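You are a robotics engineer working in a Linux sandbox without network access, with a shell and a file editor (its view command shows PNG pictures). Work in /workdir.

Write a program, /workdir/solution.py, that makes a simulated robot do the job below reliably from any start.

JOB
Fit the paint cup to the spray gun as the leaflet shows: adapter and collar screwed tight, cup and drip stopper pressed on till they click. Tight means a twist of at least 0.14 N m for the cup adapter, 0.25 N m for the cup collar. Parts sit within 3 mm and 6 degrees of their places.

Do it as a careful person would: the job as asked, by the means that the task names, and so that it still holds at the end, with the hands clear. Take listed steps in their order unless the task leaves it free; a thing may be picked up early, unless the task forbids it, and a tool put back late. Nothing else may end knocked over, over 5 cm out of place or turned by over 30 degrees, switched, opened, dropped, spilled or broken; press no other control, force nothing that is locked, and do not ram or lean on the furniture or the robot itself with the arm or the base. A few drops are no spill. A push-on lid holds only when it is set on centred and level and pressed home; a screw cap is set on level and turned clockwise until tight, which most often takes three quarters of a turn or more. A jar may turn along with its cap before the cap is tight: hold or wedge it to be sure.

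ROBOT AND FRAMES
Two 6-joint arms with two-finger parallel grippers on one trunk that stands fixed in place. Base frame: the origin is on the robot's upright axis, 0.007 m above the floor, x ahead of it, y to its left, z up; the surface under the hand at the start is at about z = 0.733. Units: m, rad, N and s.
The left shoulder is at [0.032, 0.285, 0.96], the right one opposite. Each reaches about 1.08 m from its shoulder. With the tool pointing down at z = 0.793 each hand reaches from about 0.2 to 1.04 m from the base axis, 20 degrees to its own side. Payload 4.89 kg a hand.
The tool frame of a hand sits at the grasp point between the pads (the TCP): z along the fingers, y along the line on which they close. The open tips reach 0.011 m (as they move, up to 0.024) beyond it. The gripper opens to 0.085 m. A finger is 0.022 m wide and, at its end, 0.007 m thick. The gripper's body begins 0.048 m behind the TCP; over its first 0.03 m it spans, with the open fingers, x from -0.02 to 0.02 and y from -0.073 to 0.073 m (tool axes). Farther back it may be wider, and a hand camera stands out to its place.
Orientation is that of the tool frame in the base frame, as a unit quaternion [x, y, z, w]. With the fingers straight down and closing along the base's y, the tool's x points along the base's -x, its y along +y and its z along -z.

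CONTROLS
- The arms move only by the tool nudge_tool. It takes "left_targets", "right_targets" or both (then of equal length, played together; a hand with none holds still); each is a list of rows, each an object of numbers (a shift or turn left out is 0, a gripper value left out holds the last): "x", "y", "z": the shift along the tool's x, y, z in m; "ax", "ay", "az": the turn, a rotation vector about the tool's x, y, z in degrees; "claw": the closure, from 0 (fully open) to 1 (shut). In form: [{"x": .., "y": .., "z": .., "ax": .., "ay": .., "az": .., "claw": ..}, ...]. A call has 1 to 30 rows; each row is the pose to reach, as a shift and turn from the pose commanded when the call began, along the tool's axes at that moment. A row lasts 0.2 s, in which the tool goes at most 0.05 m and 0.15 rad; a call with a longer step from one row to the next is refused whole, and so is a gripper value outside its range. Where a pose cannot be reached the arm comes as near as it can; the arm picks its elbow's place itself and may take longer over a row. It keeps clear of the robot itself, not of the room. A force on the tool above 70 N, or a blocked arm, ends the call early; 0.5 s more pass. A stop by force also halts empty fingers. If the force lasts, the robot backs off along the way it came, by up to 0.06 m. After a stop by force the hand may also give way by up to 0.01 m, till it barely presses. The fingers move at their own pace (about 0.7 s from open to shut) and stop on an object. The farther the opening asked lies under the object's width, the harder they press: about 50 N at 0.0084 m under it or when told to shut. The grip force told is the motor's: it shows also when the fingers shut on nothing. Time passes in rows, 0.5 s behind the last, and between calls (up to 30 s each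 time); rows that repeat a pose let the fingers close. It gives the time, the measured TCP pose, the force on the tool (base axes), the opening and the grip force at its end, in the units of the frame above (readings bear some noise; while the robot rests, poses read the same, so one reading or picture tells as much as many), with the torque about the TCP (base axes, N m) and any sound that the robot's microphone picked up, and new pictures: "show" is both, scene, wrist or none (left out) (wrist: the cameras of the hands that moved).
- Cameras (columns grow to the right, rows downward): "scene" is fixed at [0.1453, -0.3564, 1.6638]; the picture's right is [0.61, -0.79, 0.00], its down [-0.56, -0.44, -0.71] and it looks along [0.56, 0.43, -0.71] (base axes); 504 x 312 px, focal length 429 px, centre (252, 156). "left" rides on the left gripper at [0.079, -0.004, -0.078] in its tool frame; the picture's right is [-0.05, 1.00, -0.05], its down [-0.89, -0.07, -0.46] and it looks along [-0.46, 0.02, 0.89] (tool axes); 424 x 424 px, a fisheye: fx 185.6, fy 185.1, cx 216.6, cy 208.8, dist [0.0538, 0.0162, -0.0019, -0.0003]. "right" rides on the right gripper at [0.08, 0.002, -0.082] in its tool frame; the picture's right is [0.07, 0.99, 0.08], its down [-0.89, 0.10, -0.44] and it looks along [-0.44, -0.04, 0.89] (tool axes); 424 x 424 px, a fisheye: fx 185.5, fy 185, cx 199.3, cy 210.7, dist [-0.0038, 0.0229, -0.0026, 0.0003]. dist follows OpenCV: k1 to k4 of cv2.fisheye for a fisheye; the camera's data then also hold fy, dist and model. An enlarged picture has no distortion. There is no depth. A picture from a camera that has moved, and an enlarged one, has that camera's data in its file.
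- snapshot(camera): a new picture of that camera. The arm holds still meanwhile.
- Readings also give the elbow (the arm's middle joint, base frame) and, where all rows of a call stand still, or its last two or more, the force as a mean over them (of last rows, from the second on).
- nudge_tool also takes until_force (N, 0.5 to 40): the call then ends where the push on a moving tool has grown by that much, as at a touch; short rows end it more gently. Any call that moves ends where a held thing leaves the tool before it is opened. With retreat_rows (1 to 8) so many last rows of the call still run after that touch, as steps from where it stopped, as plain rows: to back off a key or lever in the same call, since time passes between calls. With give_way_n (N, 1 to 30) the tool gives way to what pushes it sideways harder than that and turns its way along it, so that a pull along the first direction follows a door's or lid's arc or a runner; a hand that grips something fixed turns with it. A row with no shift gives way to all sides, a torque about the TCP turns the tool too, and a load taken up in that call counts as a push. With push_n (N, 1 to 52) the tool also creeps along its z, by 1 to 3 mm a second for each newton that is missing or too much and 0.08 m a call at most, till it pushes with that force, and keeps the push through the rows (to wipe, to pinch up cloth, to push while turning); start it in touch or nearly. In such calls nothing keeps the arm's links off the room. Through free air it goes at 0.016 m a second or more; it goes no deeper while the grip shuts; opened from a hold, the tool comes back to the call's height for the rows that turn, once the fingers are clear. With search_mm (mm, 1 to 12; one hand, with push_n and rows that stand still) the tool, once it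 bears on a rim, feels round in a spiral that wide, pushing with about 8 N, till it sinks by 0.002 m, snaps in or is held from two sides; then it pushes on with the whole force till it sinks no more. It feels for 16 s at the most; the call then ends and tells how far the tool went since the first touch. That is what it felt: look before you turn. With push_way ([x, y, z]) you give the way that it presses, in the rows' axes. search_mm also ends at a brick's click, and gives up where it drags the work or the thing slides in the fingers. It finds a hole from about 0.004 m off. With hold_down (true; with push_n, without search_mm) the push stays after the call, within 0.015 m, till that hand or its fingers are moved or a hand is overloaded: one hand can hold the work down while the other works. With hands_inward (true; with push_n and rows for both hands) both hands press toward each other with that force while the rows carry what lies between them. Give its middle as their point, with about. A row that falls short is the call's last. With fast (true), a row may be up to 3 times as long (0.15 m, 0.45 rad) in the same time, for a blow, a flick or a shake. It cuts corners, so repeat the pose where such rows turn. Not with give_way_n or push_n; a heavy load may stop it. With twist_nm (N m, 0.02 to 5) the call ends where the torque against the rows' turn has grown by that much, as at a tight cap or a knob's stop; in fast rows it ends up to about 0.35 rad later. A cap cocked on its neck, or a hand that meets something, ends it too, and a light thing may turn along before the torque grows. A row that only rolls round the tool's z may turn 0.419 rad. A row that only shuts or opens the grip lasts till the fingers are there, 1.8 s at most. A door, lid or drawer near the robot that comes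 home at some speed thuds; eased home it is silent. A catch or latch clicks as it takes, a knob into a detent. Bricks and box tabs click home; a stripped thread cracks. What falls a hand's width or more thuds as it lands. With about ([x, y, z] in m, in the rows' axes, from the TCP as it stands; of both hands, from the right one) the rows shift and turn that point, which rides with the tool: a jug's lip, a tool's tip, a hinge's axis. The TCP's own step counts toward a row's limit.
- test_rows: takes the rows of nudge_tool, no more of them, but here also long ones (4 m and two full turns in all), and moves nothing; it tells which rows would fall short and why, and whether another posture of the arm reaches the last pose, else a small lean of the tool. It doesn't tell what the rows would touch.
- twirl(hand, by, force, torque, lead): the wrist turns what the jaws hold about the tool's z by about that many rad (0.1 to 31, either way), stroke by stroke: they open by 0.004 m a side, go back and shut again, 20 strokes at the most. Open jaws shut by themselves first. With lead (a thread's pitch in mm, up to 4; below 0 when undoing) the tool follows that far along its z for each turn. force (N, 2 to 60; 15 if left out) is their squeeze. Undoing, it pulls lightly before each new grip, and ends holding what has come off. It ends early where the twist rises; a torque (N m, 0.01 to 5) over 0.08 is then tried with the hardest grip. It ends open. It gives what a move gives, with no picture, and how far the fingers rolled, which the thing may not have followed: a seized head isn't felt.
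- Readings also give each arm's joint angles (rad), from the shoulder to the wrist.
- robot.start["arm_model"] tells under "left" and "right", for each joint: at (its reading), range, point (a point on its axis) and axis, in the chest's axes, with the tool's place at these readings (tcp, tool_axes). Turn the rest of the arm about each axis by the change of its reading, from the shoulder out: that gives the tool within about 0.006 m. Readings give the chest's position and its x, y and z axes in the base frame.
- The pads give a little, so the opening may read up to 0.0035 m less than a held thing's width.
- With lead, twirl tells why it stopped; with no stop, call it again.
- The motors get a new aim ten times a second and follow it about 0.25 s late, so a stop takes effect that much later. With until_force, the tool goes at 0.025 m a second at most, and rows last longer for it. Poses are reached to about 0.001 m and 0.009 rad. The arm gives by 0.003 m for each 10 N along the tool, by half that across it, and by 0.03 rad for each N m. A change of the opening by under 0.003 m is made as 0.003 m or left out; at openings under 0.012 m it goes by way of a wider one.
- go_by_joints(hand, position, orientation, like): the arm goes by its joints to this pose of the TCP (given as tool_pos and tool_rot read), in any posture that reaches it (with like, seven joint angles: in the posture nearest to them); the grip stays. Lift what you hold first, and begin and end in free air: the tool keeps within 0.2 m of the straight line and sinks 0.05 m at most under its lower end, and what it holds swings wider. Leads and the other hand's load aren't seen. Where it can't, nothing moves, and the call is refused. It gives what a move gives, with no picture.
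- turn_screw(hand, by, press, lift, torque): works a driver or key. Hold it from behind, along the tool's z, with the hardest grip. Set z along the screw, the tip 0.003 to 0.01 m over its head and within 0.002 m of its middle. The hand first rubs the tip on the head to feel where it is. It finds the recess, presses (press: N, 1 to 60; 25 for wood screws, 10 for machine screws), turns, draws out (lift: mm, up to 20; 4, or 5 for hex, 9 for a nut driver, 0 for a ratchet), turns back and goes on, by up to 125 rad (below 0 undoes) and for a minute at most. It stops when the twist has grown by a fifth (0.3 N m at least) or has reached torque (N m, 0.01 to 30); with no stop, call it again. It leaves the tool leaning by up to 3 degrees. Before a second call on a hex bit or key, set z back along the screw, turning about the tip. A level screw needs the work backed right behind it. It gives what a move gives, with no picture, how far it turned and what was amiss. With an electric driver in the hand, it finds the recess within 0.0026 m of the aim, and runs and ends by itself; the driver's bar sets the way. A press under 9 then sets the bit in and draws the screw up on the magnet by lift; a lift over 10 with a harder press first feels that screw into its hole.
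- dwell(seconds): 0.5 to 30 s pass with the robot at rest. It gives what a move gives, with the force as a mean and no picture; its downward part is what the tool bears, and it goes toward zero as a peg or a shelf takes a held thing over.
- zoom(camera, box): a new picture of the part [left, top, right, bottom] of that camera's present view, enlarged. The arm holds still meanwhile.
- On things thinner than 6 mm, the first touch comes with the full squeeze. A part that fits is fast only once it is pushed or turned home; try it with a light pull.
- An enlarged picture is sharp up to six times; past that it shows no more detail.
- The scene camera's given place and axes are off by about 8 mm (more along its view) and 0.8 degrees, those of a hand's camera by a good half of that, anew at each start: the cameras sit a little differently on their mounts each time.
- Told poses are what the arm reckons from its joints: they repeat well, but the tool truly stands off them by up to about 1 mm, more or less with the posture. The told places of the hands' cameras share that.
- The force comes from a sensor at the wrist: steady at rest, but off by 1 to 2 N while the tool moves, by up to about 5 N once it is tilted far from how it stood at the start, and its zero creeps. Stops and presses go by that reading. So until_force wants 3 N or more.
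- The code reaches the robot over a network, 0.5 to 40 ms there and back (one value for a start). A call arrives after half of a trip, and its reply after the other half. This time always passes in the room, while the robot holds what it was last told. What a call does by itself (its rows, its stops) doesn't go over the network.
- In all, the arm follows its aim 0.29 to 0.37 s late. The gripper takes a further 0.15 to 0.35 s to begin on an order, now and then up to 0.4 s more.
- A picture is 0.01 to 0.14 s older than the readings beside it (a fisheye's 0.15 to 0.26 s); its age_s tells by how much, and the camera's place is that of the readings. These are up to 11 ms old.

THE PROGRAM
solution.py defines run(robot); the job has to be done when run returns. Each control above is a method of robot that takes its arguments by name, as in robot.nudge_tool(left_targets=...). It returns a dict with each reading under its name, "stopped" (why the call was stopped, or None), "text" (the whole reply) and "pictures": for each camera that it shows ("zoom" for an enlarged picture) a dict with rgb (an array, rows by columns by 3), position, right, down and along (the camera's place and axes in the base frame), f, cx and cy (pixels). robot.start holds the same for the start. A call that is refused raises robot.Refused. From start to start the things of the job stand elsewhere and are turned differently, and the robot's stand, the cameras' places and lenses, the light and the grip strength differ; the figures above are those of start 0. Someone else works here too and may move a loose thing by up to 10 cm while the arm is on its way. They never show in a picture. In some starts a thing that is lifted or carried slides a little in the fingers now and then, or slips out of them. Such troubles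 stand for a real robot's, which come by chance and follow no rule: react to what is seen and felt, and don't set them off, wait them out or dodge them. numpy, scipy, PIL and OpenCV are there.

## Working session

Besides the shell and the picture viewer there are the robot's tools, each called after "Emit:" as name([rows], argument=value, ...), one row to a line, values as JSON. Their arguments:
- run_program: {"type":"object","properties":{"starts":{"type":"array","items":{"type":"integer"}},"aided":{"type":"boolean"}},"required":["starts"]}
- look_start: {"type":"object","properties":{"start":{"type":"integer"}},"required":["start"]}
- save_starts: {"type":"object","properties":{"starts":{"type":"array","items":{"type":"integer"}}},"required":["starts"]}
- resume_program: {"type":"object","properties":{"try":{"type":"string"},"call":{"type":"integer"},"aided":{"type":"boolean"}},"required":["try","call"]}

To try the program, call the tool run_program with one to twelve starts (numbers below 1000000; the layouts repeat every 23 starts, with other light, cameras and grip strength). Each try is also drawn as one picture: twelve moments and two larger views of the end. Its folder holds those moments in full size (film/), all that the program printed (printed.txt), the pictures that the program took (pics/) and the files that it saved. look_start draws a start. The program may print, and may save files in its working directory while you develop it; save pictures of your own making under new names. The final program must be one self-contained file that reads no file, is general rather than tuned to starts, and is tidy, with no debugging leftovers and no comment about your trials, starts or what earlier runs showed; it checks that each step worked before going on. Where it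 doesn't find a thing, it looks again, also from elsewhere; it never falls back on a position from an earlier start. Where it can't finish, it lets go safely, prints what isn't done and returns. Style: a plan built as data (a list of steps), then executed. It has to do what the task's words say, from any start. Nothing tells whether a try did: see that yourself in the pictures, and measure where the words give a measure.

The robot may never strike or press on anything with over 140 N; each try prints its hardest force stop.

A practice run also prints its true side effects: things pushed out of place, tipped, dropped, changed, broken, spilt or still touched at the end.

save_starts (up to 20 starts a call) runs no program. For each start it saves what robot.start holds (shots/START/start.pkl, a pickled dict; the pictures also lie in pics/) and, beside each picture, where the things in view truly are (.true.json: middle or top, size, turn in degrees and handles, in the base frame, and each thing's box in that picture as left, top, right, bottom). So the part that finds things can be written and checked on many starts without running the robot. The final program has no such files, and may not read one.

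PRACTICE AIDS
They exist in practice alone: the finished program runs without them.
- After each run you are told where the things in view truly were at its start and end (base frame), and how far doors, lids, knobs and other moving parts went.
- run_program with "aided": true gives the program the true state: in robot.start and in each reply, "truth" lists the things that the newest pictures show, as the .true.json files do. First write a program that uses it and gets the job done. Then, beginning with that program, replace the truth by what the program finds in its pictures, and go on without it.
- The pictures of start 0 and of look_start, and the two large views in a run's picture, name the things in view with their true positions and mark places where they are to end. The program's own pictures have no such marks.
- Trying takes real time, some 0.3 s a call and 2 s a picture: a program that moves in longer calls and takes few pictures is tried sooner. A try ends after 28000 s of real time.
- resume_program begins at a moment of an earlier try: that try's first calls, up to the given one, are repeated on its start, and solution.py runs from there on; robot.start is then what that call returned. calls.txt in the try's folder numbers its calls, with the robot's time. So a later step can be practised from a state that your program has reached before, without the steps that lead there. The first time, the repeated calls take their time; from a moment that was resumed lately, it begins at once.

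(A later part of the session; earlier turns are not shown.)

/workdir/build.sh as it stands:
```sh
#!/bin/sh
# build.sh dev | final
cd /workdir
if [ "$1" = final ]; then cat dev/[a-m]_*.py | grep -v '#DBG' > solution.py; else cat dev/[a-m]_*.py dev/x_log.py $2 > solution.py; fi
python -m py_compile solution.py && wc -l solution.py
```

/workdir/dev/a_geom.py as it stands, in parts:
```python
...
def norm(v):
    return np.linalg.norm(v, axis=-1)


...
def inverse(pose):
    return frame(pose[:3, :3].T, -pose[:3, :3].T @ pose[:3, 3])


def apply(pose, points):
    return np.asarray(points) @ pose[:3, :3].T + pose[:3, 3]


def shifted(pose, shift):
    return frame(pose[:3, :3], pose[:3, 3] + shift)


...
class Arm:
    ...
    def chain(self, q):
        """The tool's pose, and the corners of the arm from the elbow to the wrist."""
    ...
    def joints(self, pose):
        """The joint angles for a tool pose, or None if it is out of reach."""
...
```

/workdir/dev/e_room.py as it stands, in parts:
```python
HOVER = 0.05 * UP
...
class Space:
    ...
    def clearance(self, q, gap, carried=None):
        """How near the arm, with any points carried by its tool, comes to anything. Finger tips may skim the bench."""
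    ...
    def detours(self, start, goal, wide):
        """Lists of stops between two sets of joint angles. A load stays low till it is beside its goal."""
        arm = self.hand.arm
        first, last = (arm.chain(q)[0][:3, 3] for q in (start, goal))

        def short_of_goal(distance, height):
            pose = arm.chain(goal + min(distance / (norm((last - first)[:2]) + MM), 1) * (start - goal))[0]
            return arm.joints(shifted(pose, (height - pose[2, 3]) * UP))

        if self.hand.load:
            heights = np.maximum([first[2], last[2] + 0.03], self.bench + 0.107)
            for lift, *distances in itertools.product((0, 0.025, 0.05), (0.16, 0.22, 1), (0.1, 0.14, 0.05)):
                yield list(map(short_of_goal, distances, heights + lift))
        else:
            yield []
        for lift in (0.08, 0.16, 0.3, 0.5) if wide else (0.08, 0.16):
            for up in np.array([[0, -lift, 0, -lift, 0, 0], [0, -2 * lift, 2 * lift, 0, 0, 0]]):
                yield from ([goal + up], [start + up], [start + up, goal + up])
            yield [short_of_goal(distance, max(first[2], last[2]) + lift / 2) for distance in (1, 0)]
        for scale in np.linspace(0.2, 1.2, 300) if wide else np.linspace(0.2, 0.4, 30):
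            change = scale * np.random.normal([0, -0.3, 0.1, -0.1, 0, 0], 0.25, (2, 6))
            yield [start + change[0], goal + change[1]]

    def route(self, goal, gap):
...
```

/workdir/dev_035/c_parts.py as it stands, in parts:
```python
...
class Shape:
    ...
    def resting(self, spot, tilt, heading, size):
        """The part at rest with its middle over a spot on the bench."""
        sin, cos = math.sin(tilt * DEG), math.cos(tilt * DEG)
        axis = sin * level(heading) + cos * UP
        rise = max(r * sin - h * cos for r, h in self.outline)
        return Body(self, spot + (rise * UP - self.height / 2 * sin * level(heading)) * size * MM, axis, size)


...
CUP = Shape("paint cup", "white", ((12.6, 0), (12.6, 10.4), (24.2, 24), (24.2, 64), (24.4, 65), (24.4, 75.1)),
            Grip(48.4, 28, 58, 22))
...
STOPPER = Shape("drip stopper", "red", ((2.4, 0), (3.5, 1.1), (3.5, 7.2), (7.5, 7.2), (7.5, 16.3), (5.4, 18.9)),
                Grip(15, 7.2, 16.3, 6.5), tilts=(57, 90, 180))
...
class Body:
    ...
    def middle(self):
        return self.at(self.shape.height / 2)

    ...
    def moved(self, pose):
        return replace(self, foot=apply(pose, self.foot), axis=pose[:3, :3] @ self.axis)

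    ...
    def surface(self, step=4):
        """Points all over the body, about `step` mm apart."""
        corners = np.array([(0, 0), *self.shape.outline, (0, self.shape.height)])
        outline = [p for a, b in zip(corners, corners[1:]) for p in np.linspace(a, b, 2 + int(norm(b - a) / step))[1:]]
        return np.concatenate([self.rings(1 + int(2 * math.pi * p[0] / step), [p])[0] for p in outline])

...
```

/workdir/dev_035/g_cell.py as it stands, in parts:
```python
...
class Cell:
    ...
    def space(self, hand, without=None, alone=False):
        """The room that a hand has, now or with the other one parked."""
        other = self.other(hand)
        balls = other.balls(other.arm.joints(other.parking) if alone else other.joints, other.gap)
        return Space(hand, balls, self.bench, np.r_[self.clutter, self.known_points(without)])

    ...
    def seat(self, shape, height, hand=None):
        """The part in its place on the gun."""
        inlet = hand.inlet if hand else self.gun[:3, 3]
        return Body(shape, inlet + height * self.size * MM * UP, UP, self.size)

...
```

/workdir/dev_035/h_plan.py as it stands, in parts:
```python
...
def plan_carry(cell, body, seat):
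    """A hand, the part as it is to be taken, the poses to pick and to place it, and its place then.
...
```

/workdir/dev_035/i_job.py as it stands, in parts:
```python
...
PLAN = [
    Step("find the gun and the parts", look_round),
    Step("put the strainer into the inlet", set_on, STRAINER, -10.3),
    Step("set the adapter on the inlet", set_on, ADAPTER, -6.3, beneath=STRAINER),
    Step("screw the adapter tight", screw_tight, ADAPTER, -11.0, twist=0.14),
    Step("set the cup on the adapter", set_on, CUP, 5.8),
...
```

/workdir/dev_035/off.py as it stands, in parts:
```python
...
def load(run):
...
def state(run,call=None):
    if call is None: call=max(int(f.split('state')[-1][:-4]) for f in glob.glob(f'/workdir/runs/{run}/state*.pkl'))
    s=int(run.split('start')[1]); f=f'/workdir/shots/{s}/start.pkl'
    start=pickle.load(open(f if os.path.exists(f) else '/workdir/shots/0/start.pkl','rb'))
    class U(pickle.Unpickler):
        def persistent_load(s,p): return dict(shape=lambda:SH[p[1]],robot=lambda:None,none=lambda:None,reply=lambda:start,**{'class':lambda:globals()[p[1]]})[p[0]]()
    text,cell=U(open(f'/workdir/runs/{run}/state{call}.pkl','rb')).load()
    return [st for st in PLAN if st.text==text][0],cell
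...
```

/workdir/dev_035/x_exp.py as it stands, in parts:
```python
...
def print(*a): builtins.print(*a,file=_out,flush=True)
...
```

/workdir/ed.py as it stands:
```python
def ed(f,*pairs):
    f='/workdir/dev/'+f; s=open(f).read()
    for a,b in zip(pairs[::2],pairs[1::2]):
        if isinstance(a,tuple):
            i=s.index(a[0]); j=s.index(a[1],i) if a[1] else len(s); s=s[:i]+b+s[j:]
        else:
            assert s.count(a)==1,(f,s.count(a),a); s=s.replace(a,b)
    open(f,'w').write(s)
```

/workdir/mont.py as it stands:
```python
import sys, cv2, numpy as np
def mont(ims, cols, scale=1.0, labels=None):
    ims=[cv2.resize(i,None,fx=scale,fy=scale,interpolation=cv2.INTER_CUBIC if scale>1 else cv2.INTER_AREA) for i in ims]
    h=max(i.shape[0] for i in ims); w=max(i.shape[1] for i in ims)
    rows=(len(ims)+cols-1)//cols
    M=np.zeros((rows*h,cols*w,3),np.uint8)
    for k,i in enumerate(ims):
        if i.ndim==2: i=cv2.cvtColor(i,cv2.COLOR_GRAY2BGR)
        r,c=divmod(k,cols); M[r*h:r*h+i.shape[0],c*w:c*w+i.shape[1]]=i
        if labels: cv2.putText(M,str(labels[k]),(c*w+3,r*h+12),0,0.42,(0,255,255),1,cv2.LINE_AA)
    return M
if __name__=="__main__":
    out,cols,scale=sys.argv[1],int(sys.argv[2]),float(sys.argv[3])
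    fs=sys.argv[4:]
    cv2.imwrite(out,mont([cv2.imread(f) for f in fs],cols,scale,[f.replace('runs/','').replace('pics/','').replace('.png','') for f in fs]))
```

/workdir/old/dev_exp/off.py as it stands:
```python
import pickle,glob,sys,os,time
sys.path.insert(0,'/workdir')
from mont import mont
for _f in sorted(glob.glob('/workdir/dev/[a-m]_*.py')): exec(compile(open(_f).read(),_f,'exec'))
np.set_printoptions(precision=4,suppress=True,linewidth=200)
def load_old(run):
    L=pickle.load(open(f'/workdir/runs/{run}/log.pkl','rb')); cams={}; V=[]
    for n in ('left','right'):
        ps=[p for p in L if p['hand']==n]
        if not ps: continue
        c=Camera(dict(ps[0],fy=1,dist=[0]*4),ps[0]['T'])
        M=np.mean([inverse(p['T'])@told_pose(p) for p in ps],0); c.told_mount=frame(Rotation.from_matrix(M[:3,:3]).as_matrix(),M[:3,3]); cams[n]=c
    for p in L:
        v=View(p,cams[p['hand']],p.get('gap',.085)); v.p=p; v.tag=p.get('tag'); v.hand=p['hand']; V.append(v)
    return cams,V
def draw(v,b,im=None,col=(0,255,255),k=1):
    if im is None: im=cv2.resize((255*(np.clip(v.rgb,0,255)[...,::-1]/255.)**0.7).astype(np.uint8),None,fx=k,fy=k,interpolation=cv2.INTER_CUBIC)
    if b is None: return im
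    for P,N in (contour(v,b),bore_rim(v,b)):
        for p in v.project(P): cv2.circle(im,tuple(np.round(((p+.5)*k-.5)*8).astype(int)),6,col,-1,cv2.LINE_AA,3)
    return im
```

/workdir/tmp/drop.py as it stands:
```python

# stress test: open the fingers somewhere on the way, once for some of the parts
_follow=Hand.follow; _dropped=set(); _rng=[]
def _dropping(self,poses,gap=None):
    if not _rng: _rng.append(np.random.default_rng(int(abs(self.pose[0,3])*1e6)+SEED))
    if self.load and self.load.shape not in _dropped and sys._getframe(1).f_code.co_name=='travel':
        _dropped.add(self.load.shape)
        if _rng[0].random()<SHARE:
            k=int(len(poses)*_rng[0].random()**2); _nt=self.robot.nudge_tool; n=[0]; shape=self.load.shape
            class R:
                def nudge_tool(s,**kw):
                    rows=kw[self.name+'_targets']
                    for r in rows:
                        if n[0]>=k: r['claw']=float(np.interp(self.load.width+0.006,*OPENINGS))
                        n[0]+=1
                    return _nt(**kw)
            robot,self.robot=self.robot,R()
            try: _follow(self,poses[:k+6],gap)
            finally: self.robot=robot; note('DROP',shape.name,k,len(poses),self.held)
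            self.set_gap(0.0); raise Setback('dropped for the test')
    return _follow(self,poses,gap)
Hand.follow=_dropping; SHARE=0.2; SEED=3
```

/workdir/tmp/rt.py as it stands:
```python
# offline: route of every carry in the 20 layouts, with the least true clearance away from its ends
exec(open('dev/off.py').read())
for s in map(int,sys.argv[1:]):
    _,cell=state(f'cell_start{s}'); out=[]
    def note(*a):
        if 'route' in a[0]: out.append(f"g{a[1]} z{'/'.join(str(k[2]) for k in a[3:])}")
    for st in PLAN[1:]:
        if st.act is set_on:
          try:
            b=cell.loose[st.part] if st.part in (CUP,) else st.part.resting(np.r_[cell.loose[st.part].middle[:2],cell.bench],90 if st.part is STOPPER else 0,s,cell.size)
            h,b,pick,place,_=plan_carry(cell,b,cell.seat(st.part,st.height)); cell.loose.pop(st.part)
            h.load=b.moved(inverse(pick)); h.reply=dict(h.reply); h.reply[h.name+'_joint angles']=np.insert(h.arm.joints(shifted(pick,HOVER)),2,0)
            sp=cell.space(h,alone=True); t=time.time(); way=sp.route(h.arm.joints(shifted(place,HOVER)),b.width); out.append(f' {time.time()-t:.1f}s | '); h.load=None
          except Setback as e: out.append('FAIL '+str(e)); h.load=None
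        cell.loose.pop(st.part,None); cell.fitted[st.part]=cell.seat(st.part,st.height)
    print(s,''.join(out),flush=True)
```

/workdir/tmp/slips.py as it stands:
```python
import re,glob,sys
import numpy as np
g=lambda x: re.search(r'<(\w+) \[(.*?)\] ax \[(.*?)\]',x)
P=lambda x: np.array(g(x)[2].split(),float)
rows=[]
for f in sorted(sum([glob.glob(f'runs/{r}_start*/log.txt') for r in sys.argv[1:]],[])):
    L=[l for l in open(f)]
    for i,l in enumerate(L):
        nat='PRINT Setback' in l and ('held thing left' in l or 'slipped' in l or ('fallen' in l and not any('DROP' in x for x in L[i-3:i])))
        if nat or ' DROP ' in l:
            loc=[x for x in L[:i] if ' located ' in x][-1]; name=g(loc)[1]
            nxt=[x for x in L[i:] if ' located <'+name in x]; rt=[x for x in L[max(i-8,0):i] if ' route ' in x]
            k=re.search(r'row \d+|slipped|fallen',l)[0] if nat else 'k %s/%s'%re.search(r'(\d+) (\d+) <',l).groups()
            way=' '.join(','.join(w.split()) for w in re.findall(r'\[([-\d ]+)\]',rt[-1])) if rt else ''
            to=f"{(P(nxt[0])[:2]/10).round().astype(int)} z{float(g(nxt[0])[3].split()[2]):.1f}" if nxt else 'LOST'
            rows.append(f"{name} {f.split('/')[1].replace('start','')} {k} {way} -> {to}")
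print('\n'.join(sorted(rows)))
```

```bash
cd /workdir && cat > tmp/rt2.py <<'E'
exec(open('dev/off.py').read())
for s in map(int,sys.argv[1:]):
    _,cell=state(f'cell_start{s}')
    def note(*a): pass
    for st in PLAN[1:]:
        if st.act is set_on:
            b=cell.loose[st.part] if st.part in (CUP,) else st.part.resting(np.r_[cell.loose[st.part].middle[:2],cell.bench],90 if st.part is STOPPER else 0,s,cell.size)
            h,b,pick,place,_=plan_carry(cell,b,cell.seat(st.part,st.height)); cell.loose.pop(st.part)
            h.load=b.moved(inverse(pick)); start=h.arm.joints(shifted(pick,HOVER)); goal=h.arm.joints(shifted(place,HOVER)); sp=cell.space(h,alone=True); arm=h.arm
            carried=h.load.surface(8); lee=lambda q:min(sp.clearance(q,b.width,carried),arm.chain(q)[0][2,3]-sp.bench-.06); rooms=np.array([lee(start),lee(goal)])
            res=[]
            for stops in itertools.islice(sp.detours(start,goal,False),27):
                if any(q is None for q in stops): res.append('N'); continue
                way=[start,*stops,goal]; r=''
                for i,(a,c) in enumerate(zip(way,way[1:])):
                    qs=np.linspace(a,c,12); d=[lee(q)-min(.025,*(rooms-.003+norm(q-[start,goal])*.2)) for q in qs]
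                    if min(d)<0: r+=f'{"abc"[i]}{np.argmin(d)}:{max(min(d)*1000,-99):.0f}'
                res.append(r or 'OK')
                if not r: break
            if res[-1]!='OK':
                g=apply(inverse(cell.gun),pick[:3,3]); print(s,st.part.name,h.name,'pick in gun frame',(g[:2]*100).round(),'dq',(goal-start).round(1),rooms.round(3),'\n    ',*res[:9:1],'|',*res[18::2])
            h.load=None
        cell.loose.pop(st.part,None); cell.fitted[st.part]=cell.seat(st.part,st.height)
E
(timeout 550 python3 tmp/rt2.py 1 2 3 8 > tmp/o1 2>&1 & timeout 550 python3 tmp/rt2.py 10 15 16 17 19 > tmp/o2 2>&1; wait); cat tmp/o1 tmp/o2
```

```text
1 paint cup right pick in gun frame [-6. -8.] dq [ 0.3 -0.2  1.1  2.7  0.6 -2. ] [0.023 0.032] 
     N N a8:-2b0:-2 N N a8:-2b0:-2 N N a8:-2b0:-2 | N a2:-2 N N a2:-2
1 cup sieve right pick in gun frame [-16.  -2.] dq [ 0.2 -0.  -0.5 -0.5  0.  -0.6] [0.019 0.032] 
     a10:-6b1:-7 a10:-6b0:-6 a10:-6b1:-11 a10:-3b1:-4 a10:-3b0:-3 a10:-3b2:-8 a10:-3b1:-4 a10:-3b0:-3 a10:-3b2:-8 | a3:-4 a3:-4 a3:-3 a3:-3 a3:-3
1 drip stopper right pick in gun frame [ 3. 10.] dq [0.1 0.1 0.2 1.8 0.5 0.8] [0.007 0.041] 
     a11:-14b2:-28 a11:-14b2:-28 a11:-14b2:-36 a11:-14b2:-28 a11:-14b2:-28 a11:-14b2:-36 a11:-14b2:-28 a11:-14b2:-28 a11:-14b2:-36 | a7:-24b0:-20 a7:-24b0:-20 a7:-24b0:-20 a7:-24b0:-20 a7:-24b0:-20
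2 cup adapter left pick in gun frame [10. -4.] dq [ 0.1 -0.  -0.3 -0.3 -0.  -0.1] [0.017 0.02 ] 
     a10:-5b2:-6 a10:-5b0:-5 a10:-5b3:-16 a10:-5b2:-6 a10:-5b0:-5 a10:-5b3:-16 a10:-5b2:-6 a10:-5b0:-5 a10:-5b3:-16 | a8:-5 a8:-5 a8:-5 a8:-5 a8:-5
2 cup collar left pick in gun frame [-7.  9.] dq [-0.2 -0.1 -0.3 -0.4 -0.2 -0.7] [0.013 0.011] 
     a11:-1b1:-1c9:-9 a11:-1b0:-1c9:-10 a11:-1b7:-17c8:-7 a11:-1b1:-1c9:-9 a11:-1b0:-1c9:-10 a11:-1b7:-17c8:-7 a11:-1b1:-1c9:-9 a11:-1b0:-1c9:-10 a11:-1b7:-17c8:-7 | a5:-2c10:-3 a5:-2b5:-3 a5:-2c10:-4 a5:-2c10:-3 a5:-2b5:-3
3 cup sieve left pick in gun frame [12. -6.] dq [ 0.2 -0.2 -0.  -0.2  0.3  0.4] [0.019 0.033] 
     N N N N N N N N N | N N N N N
3 cup collar right pick in gun frame [-18.  -6.] dq [ 0.2 -0.1 -0.4 -0.5  0.  -0.3] [0.012 0.011] 
     c8:-5 c8:-5 c7:-3 c8:-5 c8:-5 c7:-3 c8:-5 c8:-5 c7:-3 | N N N N N
8 cup adapter left pick in gun frame [ 7. -7.] dq [ 0.1 -0.2  0.  -0.3 -0.  -0.2] [0.012 0.02 ] 
     a11:-6b0:-6c10:-1 a11:-6b0:-6c10:-1 a11:-6b1:-7 a11:-6b0:-6c10:-1 a11:-6b0:-6c10:-1 a11:-6b1:-7 a11:-6b0:-6c10:-1 a11:-6b0:-6c10:-1 a11:-6b1:-7 | N N N N N
10 inlet strainer right pick in gun frame [9. 5.] dq [-0.3 -0.1 -0.1 -0.2 -0.5 -2.3] [0.023 0.038] 
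     a9:-2b2:-3 a9:-2b2:-3 a9:-2b3:-15 a9:-2b2:-3 a9:-2b2:-3 a9:-2b3:-15 a9:-2b2:-3 a9:-2b2:-3 a9:-2b3:-15 | a6:-3 a6:-3 a6:-3 a6:-3 a6:-3
10 cup adapter right pick in gun frame [11. -4.] dq [-0.3 -0.5  0.6  0.1 -0.8 -2.4] [0.018 0.019] 
     N N a9:-3b3:-9c10:-4 N N a9:-3b3:-9c10:-4 N N a9:-3b3:-9c10:-4 | N a3:-3c10:-0 N N a3:-3c10:-0
15 inlet strainer left pick in gun frame [ 7. -5.] dq [ 0.2 -0.1 -0.1 -0.1  0.4 -2.1] [0.017 0.037] 
     N N N N N N N N N | N N N N N
15 cup lid left pick in gun frame [-15.  15.] dq [-0.3 -0.  -0.5 -0.5  0.   0. ] [0.023 0.041] 
     N N N N N N N N N | N N N N N
15 drip stopper left pick in gun frame [11.  5.] dq [ 0.3  0.   0.   1.1  0.5 -2.4] [0.018 0.042] 
     a9:-3b0:-3 a9:-3b0:-3 a9:-3b7:-9 a9:-3b0:-3 a9:-3b0:-3 a9:-3b7:-9 a9:-3b0:-3 a9:-3b0:-3 a9:-3b7:-9 | a3:-4 a3:-4 a3:-4 a3:-4 a3:-4
16 cup lid right pick in gun frame [-14.   3.] dq [ 0.3 -0.  -0.4 -0.1  0.4  1.3] [0.012 0.04 ] 
     a11:-6b1:-17 a11:-6b1:-14 a11:-6b1:-21 a11:-6b1:-17 a11:-6b1:-14 a11:-6b1:-21 a11:-6b1:-17 a11:-6b1:-14 a11:-6b1:-21 | N N N N N
17 cup sieve left pick in gun frame [ -0. -10.] dq [ 0.5 -0.3  0.5 -0.5  1.3 -2.6] [0.012 0.023] 
     a7:-65b0:-34c10:-0 a7:-65b0:-34c0:-11 a7:-65b0:-34 a11:-65b0:-65c10:-0 a11:-65b0:-65c0:-11 a11:-65b0:-65 a11:-1b5:-64c10:-0 a11:-1b6:-65c0:-11 a11:-1b4:-65 | a6:-61b0:-14 a6:-61b0:-14 N N N
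17 cup lid left pick in gun frame [11.  3.] dq [ 0.2  0.  -0.6 -0.5  0.2  0.9] [0.025 0.04 ] 
     b2:-6 b2:-3 b2:-15 b2:-6 b2:-3 b2:-15 b2:-6 b2:-3 b2:-15 | a6:-0 a6:-0 a6:-0 a6:-0 a6:-0
19 cup lid left pick in gun frame [10. -4.] dq [ 0.2 -0.3  0.   0.1  0.2  1.8] [0.017 0.04 ] 
     N N a11:-6b2:-14 N N a11:-6b2:-14 N N a11:-6b2:-14 | N N N N N
19 cup collar left pick in gun frame [-2.  8.] dq [-0.1 -0.1 -0.5 -0.5 -0.1 -0.3] [0.012 0.009] 
     a11:-13b1:-16c8:-7 a11:-13b1:-16c8:-7 a11:-13b7:-28c7:-3 a11:-13b1:-16c8:-7 a11:-13b1:-16c8:-7 a11:-13b7:-28c7:-3 a11:-13b1:-16c8:-7 a11:-13b1:-16c8:-7 a11:-13b7:-28c7:-3 | a6:-14b5:-12 a6:-14b5:-27 a6:-14b5:-12 a6:-14b5:-12 a6:-14b5:-27
19 drip stopper right pick in gun frame [-15.  -8.] dq [ 0.1 -0.5  0.8 -0.1 -0.2 -2.3] [0.017 0.025] 
     a5:-34b3:-30c0:-8 a5:-34b2:-29c0:-28 a5:-34b2:-30 a9:-30b2:-30c0:-8 a9:-30b2:-30c0:-28 a9:-30b2:-31 b6:-29c0:-8 b6:-28c0:-28 b5:-31 | a4:-25b0:-15 a4:-25b0:-15 a8:-9b7:-17c0:-12 b7:-17 b5:-17
```

```bash
cd /workdir && python3 - <<'E'
from ed import ed
ed('e_room.py','''        for scale in np.linspace(0.2, 1.2, 300) if wide else np.linspace(0.2, 0.4, 30):
            change = scale * np.random.normal([0, -0.3, 0.1, -0.1, 0, 0], 0.25, (2, 6))
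            yield [start + change[0], goal + change[1]]
''','''        scales = np.linspace(0.2, 1.2, 300) if wide else np.linspace(0.1, 0.4, 80)
        changes = scales[:, None, None] * np.random.normal([0, -0.3, 0.1, -0.1, 0, 0], 0.25, (len(scales), 2, 6))
        yield from sorted(changes + [start, goal], key=length)
''','''        if self.hand.load:
            heights''','''        def length(stops):
            return norm(np.diff([first, *(arm.chain(q)[0][:3, 3] for q in stops), last], axis=0)).sum()

        if self.hand.load:
            heights''')
E
grep -v '#DBG' dev/e_room.py | awk 'length>120'; (timeout 550 python3 tmp/rt.py 0 1 2 3 4 5 6 7 8 9 > tmp/o1 2>&1 & timeout 550 python3 tmp/rt.py 10 11 12 13 14 15 16 17 18 19 > tmp/o2 2>&1; wait); cat tmp/o1 tmp/o2 | sed 's/g\[0.2, 0.2\] z//g; s/ 0\.[0-9]s//g'
```

```text
0 9/11/24/21 | 8/13/25/20 | 9/11/26/23 | 9/11/31/28 | 9/11/33/30 | 7/11/31/28 | 8/11/33/30 | 
1 9/11/24/21 | 8/13/26/20 | 9/17/28/23 | 9/11/37/29 | 9/11/34/31 | 7/11/32/29 | 7/15/39/31 | 
2 9/11/24/21 | 8/10/24/20 | 9/11/27/24 | 9/11/32/29 | 9/11/33/30 | 7/18/39/28 | 8/11/34/31 | 
3 9/11/24/21 | 8/11/23/20 | 9/11/26/23 | 9/13/30/29 | 8/11/33/30 | 7/32/32/28 1.3s | 8/11/34/31 | 
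4 9/11/24/21 | 7/11/23/20 | 9/11/26/23 | 9/11/31/28 | 8/11/32/29 | 7/11/30/27 | 8/11/33/30 | 
5 9/11/23/20 | 8/13/25/20 | 9/11/26/23 | 9/11/31/28 | 9/11/32/29 | 7/13/33/28 | 8/11/33/30 | 
6 9/11/25/22 | 8/11/24/21 | 9/11/27/24 | 9/20/29/30 | 8/11/34/31 | 7/13/34/29 1.3s | 8/11/35/32 | 
7 9/11/25/22 | 8/13/26/21 1.0s | 9/11/28/25 | 9/11/33/30 | 9/11/35/32 | 7/13/35/30 | 8/25/12/9 | 
8 9/11/24/21 | 8/13/22/20 | 8/11/27/24 | 9/11/32/29 | 9/11/33/30 | 7/13/34/29 | 8/11/34/31 | 
9 9/11/23/20 | 7/13/25/19 | 8/13/27/22 1.2s | 9/11/30/27 | 9/11/31/28 | 7/11/30/27 | 8/11/33/30 | 
10 9/17/19/22 | 8/17/24/21 | 9/11/27/24 | 9/11/33/30 | 8/11/34/31 | 7/13/35/29 | 8/11/35/32 | 
11 9/15/21/21 | 8/13/26/20 | 9/11/27/24 | 9/11/32/29 | 9/11/33/30 | 7/11/31/28 | 8/11/35/32 | 
12 9/11/25/22 | 8/13/26/21 | 9/11/27/24 | 9/11/32/29 | 9/11/34/31 | 7/11/32/29 | 8/11/35/32 | 
13 9/11/23/20 | 7/11/22/19 | 9/11/26/23 | 8/11/30/27 | 8/11/31/28 | 7/11/29/26 | 8/24/30/29 | 
14 9/11/25/22 | 8/11/24/21 | 9/11/26/23 | 9/11/32/29 | 9/11/34/31 | 7/13/34/29 | 8/11/35/32 | 
15 9/15/20/21 | 7/13/25/19 | 9/11/25/22 | 9/11/30/27 | 8/35/29 | 7/11/30/27 | 8/15/38/30 | 
16 9/11/24/21 | 8/11/23/20 | 9/11/26/23 | 9/11/32/29 | 9/11/31/30 | 7/11/31/28 | 8/11/34/31 | 
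17 9/11/24/21 | 8/11/23/20 | 9/11/27/24 | g[0.06, 0.06] z8/31/22/8 2.7s | 9/19/41/30 | 7/11/32/29 | 8/11/34/31 | 
18 9/11/25/22 | 8/13/27/21 | 9/11/28/25 | 9/15/36/30 | 8/11/35/32 | 7/11/33/30 | 8/11/36/33 | 
19 9/11/25/22 | 8/11/24/21 | 9/11/26/23 | 9/11/33/30 | 9/17/39/31 | 7/15/37/29 | 8/20/19/9 | 
```

```bash
cd /workdir && sed -i 's/SHARE=0.2; SEED=3/SHARE=0.12; SEED=4/; s/k=int(len(poses)\*_rng\[0\].random()\*\*2)/k=int((len(poses)-3)*_rng[0].random())/' tmp/drop.py && grep -n 'k=int\|SHARE=' tmp/drop.py | cut -c1-100 && ./build.sh dev tmp/drop.py
```

```text
9:            k=int((len(poses)-3)*_rng[0].random()); _nt=self.robot.nudge_tool; n=[0]; shape=self.l
22:Hand.follow=_dropping; SHARE=0.12; SEED=4
2014 solution.py
```

Emit:
run_program(starts=[43,44,45,59,60,61,62,63,64,65,69,71], aided=true)

```text
start 43: the program ran to its end; ended at 821 s after 426 calls; force stops 0; side effects: none; picture: runs/036_start43/film.png
truly, at the start (base frame, m): inlet strainer middle [0.689, 0.213, 0.762], turned 22.0 degrees; cup sieve middle [0.748, -0.012, 0.758], turned 174.0 degrees; cup lid middle [0.753, 0.095, 0.761], turned -165.0 degrees; cup adapter middle [0.852, 0.32, 0.76], turned 151.0 degrees; paint cup middle [0.688, 0.28, 0.77], turned 135.0 degrees; cup collar middle [0.874, -0.091, 0.759], turned 7.0 degrees; drip stopper middle [0.81, 0.388, 0.754], turned 23.0 degrees; cup holder middle [0.759, 0.434, 0.755], turned -92.0 degrees
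truly, at the end (base frame, m): cup sieve middle [0.841, 0.185, 0.947], turned -158.0 degrees; cup lid middle [0.841, 0.185, 0.965], turned -150.0 degrees; cup adapter middle [0.841, 0.184, 0.874], turned -147.0 degrees; paint cup middle [0.841, 0.184, 0.913], turned -180.0 degrees; cup collar middle [0.841, 0.184, 0.951], turned -165.0 degrees; drip stopper middle [0.841, 0.185, 0.982], turned -180.0 degrees
Setback: dropped for the test
Done: the cup is fitted.

start 44: the program ran to its end; ended at 1404 s after 702 calls; force stops 0; side effects: cup body on the floor; picture: runs/036_start44/film.png
truly, at the start (base frame, m): inlet strainer middle [1.036, -0.169, 0.765], turned -40.0 degrees; cup sieve middle [0.579, -0.519, 0.761], turned 84.0 degrees; cup lid middle [0.65, -0.698, 0.764], turned -7.0 degrees; cup adapter middle [0.906, -0.322, 0.763], turned -70.0 degrees; paint cup middle [0.682, -0.223, 0.774], turned 148.0 degrees; cup collar middle [0.619, -0.369, 0.762], turned 87.0 degrees; drip stopper middle [0.797, -0.53, 0.756], turned 67.0 degrees
truly, at the end (base frame, m): inlet strainer middle [0.779, -0.38, 0.893], turned -30.0 degrees; cup sieve middle [0.579, -0.519, 0.761], turned 84.0 degrees; cup lid middle [0.65, -0.698, 0.764], turned -7.0 degrees; cup adapter middle [0.779, -0.38, 0.89], turned -28.0 degrees; paint cup middle [0.373, 0.119, 0.035], turned 168.0 degrees; cup collar middle [0.619, -0.369, 0.762], turned 87.0 degrees; drip stopper middle [0.797, -0.53, 0.756], turned 67.0 degrees
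Setback: the right hand did not get there: stopped in row 5 (right hand): the held thing left the tool
Setback: the right hand did not get there: stopped in row 5 (right hand): the held thing left the tool
Setback: the right hand did not get there: stopped in row 21 (right hand): the held thing left the tool
Setback: the right hand did not get there: stopped in row 5 (right hand): the held thing left the tool
Setback: something has fallen
Setback: the right hand did not get there: stopped in row 11 (right hand): the held thing left the tool
Setback: the paint cup is not to be found
Setback: the paint cup is not to be found
Setback: the paint cup is not to be found
Setback: the paint cup is not to be found
Setback: the paint cup is not to be found
Setback: the paint cup is not to be found
Setback: the paint cup is not to be found
Not done: set the cup on the adapter; press the cup on till it clicks; put the sieve into the cup; put the lid on; set the collar on the cup; screw the collar tight; set the drip stopper into the lid; press the drip stopper in till it clicks

start 45: the program ran to its end; ended at 966 s after 491 calls; force stops 0; side effects: none; picture: runs/036_start45/film.png
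truly, at the start (base frame, m): inlet strainer middle [0.809, -0.152, 0.75], turned 44.0 degrees; cup sieve middle [0.767, -0.443, 0.746], turned 89.0 degrees; cup lid middle [0.715, 0.022, 0.749], turned -120.0 degrees; cup adapter middle [0.793, -0.072, 0.748], turned -37.0 degrees; paint cup middle [0.893, -0.662, 0.758], turned 113.0 degrees; cup collar middle [0.759, -0.533, 0.747], turned -77.0 degrees
truly, at the end (base frame, m): cup sieve middle [0.892, -0.294, 0.936], turned 134.0 degrees; cup lid middle [0.893, -0.293, 0.955], turned -152.0 degrees; cup adapter middle [0.892, -0.294, 0.863], turned 176.0 degrees; paint cup middle [0.892, -0.294, 0.902], turned 179.0 degrees; cup collar middle [0.892, -0.294, 0.94], turned 85.0 degrees; drip stopper middle [0.893, -0.293, 0.972], turned 111.0 degrees
Done: the cup is fitted.

start 59: the program ran to its end; ended at 974 s after 497 calls; force stops 0; side effects: none; picture: runs/036_start59/film.png
truly, at the start (base frame, m): inlet strainer middle [0.643, -0.007, 0.748], turned -19.0 degrees; cup sieve middle [0.771, -0.292, 0.744], turned -95.0 degrees; cup lid middle [0.814, -0.428, 0.748], turned 174.0 degrees; cup adapter middle [0.632, -0.179, 0.746], turned -40.0 degrees; paint cup middle [0.906, -0.004, 0.756], turned 24.0 degrees; cup collar middle [0.663, -0.364, 0.745], turned -145.0 degrees; cup holder middle [0.813, 0.098, 0.741], turned -89.0 degrees
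truly, at the end (base frame, m): cup sieve middle [0.837, -0.134, 0.929], turned -123.0 degrees; cup lid middle [0.837, -0.134, 0.947], turned -172.0 degrees; cup adapter middle [0.837, -0.135, 0.858], turned 93.0 degrees; paint cup middle [0.837, -0.135, 0.896], turned 105.0 degrees; cup collar middle [0.837, -0.135, 0.933], turned -162.0 degrees; drip stopper middle [0.837, -0.134, 0.963], turned 158.0 degrees
Setback: dropped for the test
Setback: something has fallen
Done: the cup is fitted.

start 60: the program ran to its end; ended at 1017 s after 507 calls; force stops 0; side effects: none; picture: runs/036_start60/film.png
truly, at the start (base frame, m): inlet strainer middle [0.721, 0.218, 0.763], turned -166.0 degrees; cup sieve middle [0.664, 0.147, 0.759], turned -179.0 degrees; cup lid middle [0.88, 0.105, 0.762], turned 14.0 degrees; cup adapter middle [0.71, 0.639, 0.761], turned 61.0 degrees; paint cup middle [0.607, 0.515, 0.772], turned -1.0 degrees; cup collar middle [0.657, 0.348, 0.76], turned 85.0 degrees; drip stopper middle [0.771, 0.59, 0.754], turned 150.0 degrees
truly, at the end (base frame, m): cup sieve middle [0.793, 0.297, 0.965], turned -168.0 degrees; cup lid middle [0.794, 0.297, 0.986], turned -150.0 degrees; cup adapter middle [0.794, 0.297, 0.886], turned 91.0 degrees; paint cup middle [0.794, 0.297, 0.928], turned -168.0 degrees; cup collar middle [0.794, 0.297, 0.97], turned -100.0 degrees; drip stopper middle [0.794, 0.297, 1.004], turned -164.0 degrees
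Setback: dropped for the test
Setback: dropped for the test
Setback: something has fallen
Done: the cup is fitted.

start 61: the program ran to its end; ended at 781 s after 429 calls; force stops 0; side effects: none; picture: runs/036_start61/film.png
truly, at the start (base frame, m): cup sieve middle [0.645, 0.127, 0.746], turned 35.0 degrees; cup lid middle [0.73, -0.078, 0.75], turned 54.0 degrees; cup adapter middle [0.795, -0.1, 0.748], turned 91.0 degrees; paint cup middle [0.706, 0.005, 0.759], turned 154.0 degrees; cup collar middle [0.747, -0.186, 0.747], turned -103.0 degrees; drip stopper middle [0.79, 0.197, 0.742], turned 87.0 degrees; cup holder middle [0.811, 0.374, 0.743], turned -82.0 degrees
truly, at the end (base frame, m): cup sieve middle [0.848, 0.103, 0.937], turned 37.0 degrees; cup lid middle [0.848, 0.103, 0.955], turned 68.0 degrees; cup adapter middle [0.848, 0.103, 0.864], turned -137.0 degrees; paint cup middle [0.848, 0.103, 0.903], turned 164.0 degrees; cup collar middle [0.848, 0.103, 0.941], turned -46.0 degrees; drip stopper middle [0.848, 0.103, 0.972], turned 165.0 degrees
Done: the cup is fitted.

start 62: the program ran to its end; ended at 1212 s after 605 calls; force stops 0; side effects: none; picture: runs/036_start62/film.png
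truly, at the start (base frame, m): inlet strainer middle [0.645, 0.204, 0.763], turned 148.0 degrees; cup sieve middle [0.757, 0.075, 0.759], turned 174.0 degrees; cup lid middle [0.847, -0.053, 0.762], turned 62.0 degrees; cup adapter middle [0.728, 0.287, 0.761], turned -83.0 degrees; paint cup middle [0.647, 0.401, 0.772], turned 15.0 degrees; cup collar middle [0.711, -0.179, 0.76], turned 41.0 degrees; drip stopper middle [0.691, 0.176, 0.755], turned 2.0 degrees
truly, at the end (base frame, m): inlet strainer middle [0.858, 0.09, 0.885], turned 91.0 degrees; cup sieve middle [0.857, 0.09, 0.958], turned 175.0 degrees; cup lid middle [0.903, 0.107, 0.767], turned -51.0 degrees; cup adapter middle [0.857, 0.09, 0.882], turned -137.0 degrees; paint cup middle [0.857, 0.09, 0.923], turned -145.0 degrees; cup collar middle [0.711, -0.179, 0.76], turned 41.0 degrees; drip stopper middle [0.691, 0.176, 0.755], turned 2.0 degrees
Setback: the left hand did not get there: stopped in row 5 (left hand): the held thing left the tool
Setback: something has fallen
Setback: the right hand did not get there: stopped in row 15 (right hand): the held thing left the tool
Setback: the right hand did not get there: stopped in row 13 (right hand): the held thing left the tool
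Setback: there is no way to take the cup lid
Setback: there is no way to take the cup lid
Setback: there is no way to take the cup lid
Setback: there is no way to take the cup lid
Setback: the cup lid is no longer where it was
Setback: the cup lid is not to be found
Not done: put the lid on; set the collar on the cup; screw the collar tight; set the drip stopper into the lid; press the drip stopper in till it clicks

start 63: the program ran to its end; ended at 956 s after 485 calls; force stops 0; side effects: none; picture: runs/036_start63/film.png
truly, at the start (base frame, m): inlet strainer middle [0.685, 0.047, 0.755], turned 7.0 degrees; cup sieve middle [0.976, 0.071, 0.751], turned 11.0 degrees; cup lid middle [0.834, 0.186, 0.755], turned 132.0 degrees; cup adapter middle [0.74, 0.384, 0.753], turned -100.0 degrees; paint cup middle [0.748, -0.163, 0.764], turned -72.0 degrees; cup collar middle [0.913, -0.338, 0.752], turned -41.0 degrees; drip stopper middle [0.7, 0.175, 0.747], turned -34.0 degrees; cup holder middle [0.693, 0.287, 0.748], turned -64.0 degrees
truly, at the end (base frame, m): cup lid middle [0.877, 0.079, 0.971], turned 175.0 degrees; cup adapter middle [0.877, 0.079, 0.874], turned -150.0 degrees; paint cup middle [0.877, 0.079, 0.915], turned -152.0 degrees; cup collar middle [0.877, 0.079, 0.956], turned 174.0 degrees; drip stopper middle [0.877, 0.079, 0.989], turned -136.0 degrees
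Setback: the left hand did not get there: stopped in row 8 (left hand): the held thing left the tool
Setback: the cup sieve is no longer where it was
Setback: the cup sieve is no longer where it was
Setback: the left hand did not get there: stopped in row 6 (left hand): the held thing left the tool
Done: the cup is fitted.

start 64: the program ran to its end; ended at 869 s after 449 calls; force stops 0; side effects: none; picture: runs/036_start64/film.png
truly, at the start (base frame, m): inlet strainer middle [0.865, -0.036, 0.763], turned 29.0 degrees; cup sieve middle [0.737, 0.199, 0.758], turned 61.0 degrees; cup lid middle [0.819, 0.505, 0.762], turned -162.0 degrees; cup adapter middle [0.656, 0.187, 0.761], turned 4.0 degrees; paint cup middle [0.556, 0.42, 0.772], turned 138.0 degrees; cup collar middle [0.712, 0.033, 0.759], turned 96.0 degrees; drip stopper middle [0.624, 0.516, 0.754], turned 176.0 degrees
truly, at the end (base frame, m): cup sieve middle [0.817, 0.234, 0.973], turned 160.0 degrees; cup lid middle [0.817, 0.234, 0.994], turned -179.0 degrees; cup adapter middle [0.817, 0.234, 0.891], turned -57.0 degrees; paint cup middle [0.817, 0.234, 0.935], turned -167.0 degrees; cup collar middle [0.817, 0.234, 0.978], turned -74.0 degrees; drip stopper middle [0.817, 0.234, 1.013], turned -163.0 degrees
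Setback: the left hand did not get there: stopped in row 6 (left hand): the held thing left the tool
Setback: the left hand did not get there: stopped in row 6 (left hand): the held thing left the tool
Done: the cup is fitted.

start 65: the program ran to its end; ended at 885 s after 448 calls; force stops 0; side effects: none; picture: runs/036_start65/film.png
truly, at the start (base frame, m): inlet strainer middle [0.666, 0.158, 0.752], turned 100.0 degrees; cup sieve middle [0.637, 0.049, 0.748], turned -126.0 degrees; cup lid middle [0.881, 0.223, 0.752], turned 58.0 degrees; cup adapter middle [0.734, -0.077, 0.75], turned 168.0 degrees; paint cup middle [0.689, -0.168, 0.762], turned -163.0 degrees; cup collar middle [0.775, 0.092, 0.749], turned -58.0 degrees
truly, at the end (base frame, m): cup sieve middle [0.852, 0.116, 0.957], turned -92.0 degrees; cup lid middle [0.852, 0.115, 0.977], turned 31.0 degrees; cup adapter middle [0.851, 0.115, 0.877], turned 144.0 degrees; paint cup middle [0.851, 0.115, 0.92], turned 149.0 degrees; cup collar middle [0.851, 0.115, 0.962], turned -135.0 degrees; drip stopper middle [0.852, 0.115, 0.996], turned -152.0 degrees
Setback: dropped for the test
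Setback: the left hand did not get there: stopped in row 6 (left hand): the held thing left the tool
Done: the cup is fitted.

start 69: the program ran to its end; ended at 934 s after 487 calls; force stops 0; side effects: none; picture: runs/036_start69/film.png
truly, at the start (base frame, m): inlet strainer middle [0.605, 0.255, 0.748], turned -6.0 degrees; cup sieve middle [0.733, 0.122, 0.744], turned -141.0 degrees; cup lid middle [0.627, 0.064, 0.748], turned 128.0 degrees; cup adapter middle [0.804, -0.157, 0.746], turned 171.0 degrees; paint cup middle [0.719, -0.166, 0.757], turned -2.0 degrees; cup collar middle [0.88, -0.342, 0.745], turned -22.0 degrees; drip stopper middle [0.713, -0.038, 0.74], turned -125.0 degrees; cup holder middle [0.766, 0.301, 0.741], turned -49.0 degrees
truly, at the end (base frame, m): inlet strainer middle [0.853, 0.038, 0.867], turned -101.0 degrees; cup sieve middle [0.853, 0.037, 0.94], turned 10.0 degrees; cup lid middle [0.852, 0.037, 0.959], turned 125.0 degrees; cup adapter middle [0.853, 0.037, 0.865], turned 16.0 degrees; paint cup middle [0.853, 0.037, 0.905], turned -145.0 degrees; cup collar middle [0.853, 0.037, 0.944], turned -95.0 degrees; drip stopper middle [0.852, 0.037, 0.976], turned -166.0 degrees
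Setback: something has fallen
Done: the cup is fitted.

start 71: the program ran to its end; ended at 972 s after 500 calls; force stops 0; side effects: none; picture: runs/036_start71/film.png
truly, at the start (base frame, m): inlet strainer middle [0.903, 0.348, 0.747], turned -24.0 degrees; cup sieve middle [0.691, 0.325, 0.743], turned -100.0 degrees; cup lid middle [0.715, 0.047, 0.746], turned -56.0 degrees; cup adapter middle [0.915, 0.261, 0.745], turned -22.0 degrees; paint cup middle [0.712, 0.159, 0.755], turned -178.0 degrees; cup collar middle [0.832, 0.062, 0.744], turned -64.0 degrees; drip stopper middle [0.757, -0.009, 0.739], turned -89.0 degrees
truly, at the end (base frame, m): cup sieve middle [0.903, 0.156, 0.936], turned -111.0 degrees; cup lid middle [0.903, 0.156, 0.955], turned -33.0 degrees; cup adapter middle [0.903, 0.156, 0.862], turned -38.0 degrees; paint cup middle [0.903, 0.156, 0.902], turned -134.0 degrees; cup collar middle [0.903, 0.156, 0.941], turned -37.0 degrees; drip stopper middle [0.903, 0.156, 0.973], turned -137.0 degrees
Setback: something has fallen
Setback: the left hand did not get there: stopped in row 18 (left hand): the held thing left the tool
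Setback: the paint cup is no longer where it was
Done: the cup is fitted.
```

```bash
cd /workdir && python3 tmp/slips.py 036; grep -v -E 'rival|perch|twist|stroke|trimmed' runs/036_start62/log.txt | awk '$1>500' | cut -c1-190 | grep -v -E ' there | load | at |candidate .*<(collar|stopper)' | tail -42
```

```text
adapter 036_43 k 1/21 85,32,7 85,32,11 85,23,22 84,18,19 -> [93 37] z0.0
adapter 036_44 row 21 99,-24,8 99,-24,13 73,-27,14 61,-28,9 -> [ 78 -28] z-0.0
adapter 036_44 row 5 79,-28,8 77,-22,12 64,-25,12 61,-27,9 -> [ 62 -14] z0.0
adapter 036_44 row 5 91,-32,8 91,-32,16 83,-36,29 78,-38,21 -> [ 99 -24] z-0.0
adapter 036_60 k 1/18 71,64,8 71,64,11 80,35,24 79,30,21 -> [71 65] z0.0
adapter 036_62 k 5/16 73,29,8 75,28,11 85,13,23 86,9,20 -> [74 32] z-1.0
adapter 036_62 row 5 73,29,8 75,28,11 85,13,23 86,9,20 -> [74 32] z-1.0
adapter 036_63 row 8 74,38,8 74,38,11 88,13,23 88,8,20 -> [82 32] z-0.0
adapter 036_64 row 6  -> [66 19] z1.0
adapter 036_71 k 3/12 92,26,8 91,29,11 89,19,22 90,16,20 -> [91 25] z-0.0
adapter 036_71 row 18 91,24,8 94,28,29 84,-10,29 86,-3,8 -> [ 82 -13] z0.0
collar 036_59 k 10/16 66,-36,7 66,-36,11 83,-18,30 84,-13,27 -> [ 93 -25] z1.0
collar 036_60 k 9/15 66,35,7 66,35,13 72,34,34 79,30,29 -> [60 30] z-1.0
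collar 036_65 row 6  -> [77  9] z1.0
cup 036_44 k 13/21 66,-23,9 69,-25,11 72,-29,28 78,-39,25 -> [ 72 -30] z0.0
cup 036_44 row 11 68,-26,9 68,-26,11 75,-30,28 77,-38,25 -> LOST
cup 036_59 k 2/20 92,1,9 92,0,11 93,-6,26 82,-12,23 -> [90  3] z0.0
lid 036_60 k 0/18 88,11,9 88,11,11 86,21,34 79,30,31 -> [93  8] z-0.7
lid 036_62 k 4/19 85,-5,9 87,-11,18 88,2,34 86,9,30 -> [85 -5] z-0.7
lid 036_62 row 13 85,-6,8 88,-15,14 83,6,35 84,8,29 -> [90 11] z1.0
lid 036_62 row 15 66,1,8 74,-9,15 85,4,39 84,9,29 -> [84 -3] z-0.8
lid 036_65 k 0/22 88,22,9 92,33,18 86,14,33 85,11,31 -> [92 32] z1.0
sieve 036_63 row 6 98,8,8 98,18,14 78,15,30 68,2,8 -> [99 15] z1.0
sieve 036_64 row 6  -> [73 20] z1.0
sieve 036_69 k 7/14 73,12,9 73,12,11 79,9,31 85,4,28 -> [70 17] z-1.0
strainer 036_44 row 5  -> [104 -17] z1.0
 892.9 c481 v145    candidate 0.2306 <lid [1062.8   90.   774.5] ax [-0.682  0.    -0.731] x1.018> (true [-149.5   17.     3.6] tilt 16/137)
 892.9 c481 v145 loose <lid [355.6 177.8 774.5] ax [-0.118  0.672 -0.731] x1.018> <collar [ 710.3 -179.7  771.9] ax [ 0.  0. -1.] x1.018> <stopper [700.8 176.2 754.8] ax [-1.  0.  0.] x1.018
 892.9 c481 v145    candidate 0.3422 <lid [355.6 177.8 774.5] ax [-0.118  0.672 -0.731] x1.018> (true [549.1 -80.9   3.6] tilt 16/137)
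 892.9 c481 v145    candidate 0.3195 <lid [911.2 111.7 774.5] ax [-0.682  0.    -0.731] x1.018> (true [ 2.1 -4.7  3.6] tilt 16/137)
 892.9 c481 v145    candidate 0.2862 <lid [ 631.6 -512.8  774.5] ax [-0.641 -0.233 -0.731] x1.018> (true [281.  623.3   3.6] tilt 16/137)
 921.3 c491 v149 located <lid [899.4 106.  751.8] ax [0.281 0.024 0.959] x1.020> (true [-0.6  0.7  0.7] tilt 16/16)
 921.3 c491 v149   seat [  45.7291   16.2509 -211.1149] 16.39 (true [  45.1   16.9 -210.4] tilt 16/0)
 933.7 c495 v151   seat [-0.5322 -0.1716  0.8022] 1.378 (true [-0.9 -0.1  0.4] tilt 0/0)
 933.7 c495 v151 STEP put the lid on
 951.4 c499 v153 located <lid [899.3 107.2 753.2] ax [0.279 0.025 0.96 ] x1.016> (true [-0.5 -0.6 -0.6] tilt 16/16)
 951.4 c499 v153   seat [  45.5537   17.4686 -209.7452] 16.26 (true [  45.1   16.9 -210.4] tilt 16/0)
 966.8 c504 v155   seat [-0.7411  0.0737  0.6321] 0.689 (true [-0.9 -0.1  0.4] tilt 0/0)
 966.8 c504 v155 STEP put the lid on
1004.3 c529 v171    candidate 0.4151 <lid [374.7 159.1 774.5] ax [-0.341  0.591 -0.731] x1.018> (true [533.4 -61.    3.6] tilt 16/137)
1004.3 c529 v171    candidate 0.2998 <lid [912.2 111.5 774.5] ax [-0.682  0.    -0.731] x1.018> (true [ 1.1 -4.5  3.6] tilt 16/137)
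1004.3 c529 v171    candidate 0.2806 <lid [446.6 224.1 774.5] ax [-0.682  0.    -0.731] x1.018> (true [ 466.7 -117.1    3.6] tilt 16/137)
1004.3 c529 v171 loose <lid [374.7 159.1 774.5] ax [-0.341  0.591 -0.731] x1.018> <collar [ 710.8 -179.1  771.9] ax [ 0.  0. -1.] x1.018> <stopper [700.7 176.1 754.8] ax [-1.  0.  0.] x1.018
1004.3 c529 v171    candidate 0.4003 <lid [374.7 159.1 774.5] ax [-0.341  0.591 -0.731] x1.018> (true [533.4 -61.    3.6] tilt 16/137)
1004.3 c529 v171    candidate 0.2998 <lid [912.2 111.5 774.5] ax [-0.682  0.    -0.731] x1.018> (true [ 1.1 -4.5  3.6] tilt 16/137)
1004.3 c529 v171    candidate 0.2683 <lid [446.6 224.1 774.5] ax [-0.682  0.    -0.731] x1.018> (true [ 466.7 -117.1    3.6] tilt 16/137)
1031.4 c538 v175 located <lid [899.4 106.4 752.1] ax [0.281 0.025 0.959] x1.019> (true [-0.6  0.3  0.4] tilt 16/16)
1031.4 c538 v175   seat [  45.6951   16.6324 -210.7811] 16.4 (true [  45.1   16.9 -210.4] tilt 16/0)
1046.0 c542 v177   seat [-0.655  -0.0538  0.5667] 1.048 (true [-0.9 -0.1  0.4] tilt 0/0)
1046.0 c542 v177 STEP put the lid on
1064.7 c547 v179 located <lid [899.2 107.  753.1] ax [0.276 0.022 0.961] x1.015> (true [-0.4 -0.3 -0.5] tilt 16/16)
1064.7 c547 v179   seat [  45.4816   17.2294 -209.8939] 16.1 (true [  45.1   16.9 -210.4] tilt 16/0)
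1078.1 c551 v181   seat [-0.7345 -0.0518  0.9053] 0.8893 (true [-0.9 -0.1  0.4] tilt 0/0)
1078.1 c551 v181 STEP put the lid on
1097.3 c556 v183 located <lid [899.4 106.8 752.5] ax [0.279 0.023 0.96 ] x1.016> (true [-0.6 -0.2  0.1] tilt 16/16)
1097.3 c556 v183   seat [  45.654    17.0802 -210.4528] 16.24 (true [  45.1   16.9 -210.4] tilt 16/0)
1110.1 c560 v185   seat [-0.6516 -0.0982  0.8383] 0.482 (true [-0.9 -0.1  0.4] tilt 0/0)
1110.1 c560 v185 carry 26.44 left Grip(width=np.float64(42.767146863480455), low=0.0, high=0.0, floor=-inf) pick (h 184 lean 9 roll -13) place (h 131 lean -8 roll -12) <lid [670.   -0.7 755.
1123.5 c564 v187 PRINT Setback: the cup lid is no longer where it was
1126.8 c566 v187 STEP put the lid on
1160.5 c591 v203    candidate 0.3146 <lid [961.1 129.9 747.2] ax [0. 0. 1.] x1.018> (true [-58.1 -22.9   4.8] tilt 16/0)
1160.5 c591 v203    candidate 0.2185 <lid [990.9 291.2 774.5] ax [ 0.118  0.672 -0.731] x1.018> (true [ -89.7 -194.3    3.6] tilt 16/137)
1160.5 c591 v203 loose <lid [961.1 129.9 747.2] ax [0. 0. 1.] x1.018> <collar [ 711.2 -179.3  771.9] ax [ 0.  0. -1.] x1.018> <stopper [700.6 175.8 754.8] ax [-1.  0.  0.] x1.018>
1160.5 c591 v203    candidate 0.3146 <lid [961.1 129.9 747.2] ax [0. 0. 1.] x1.018> (true [-58.1 -22.9   4.8] tilt 16/0)
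1160.5 c591 v203    candidate 0.2315 <lid [990.9 291.2 774.5] ax [ 0.118  0.672 -0.731] x1.018> (true [ -89.7 -194.3    3.6] tilt 16/137)
1202.6 c604 v209 PRINT Setback: the cup lid is not to be found
1212.4 c605 v209 PRINT Not done: put the lid on; set the collar on the cup; screw the collar tight; set the drip stopper into the lid; press the drip stopper in till it clicks
1212.4 c605 v209 cpu 165.1
```

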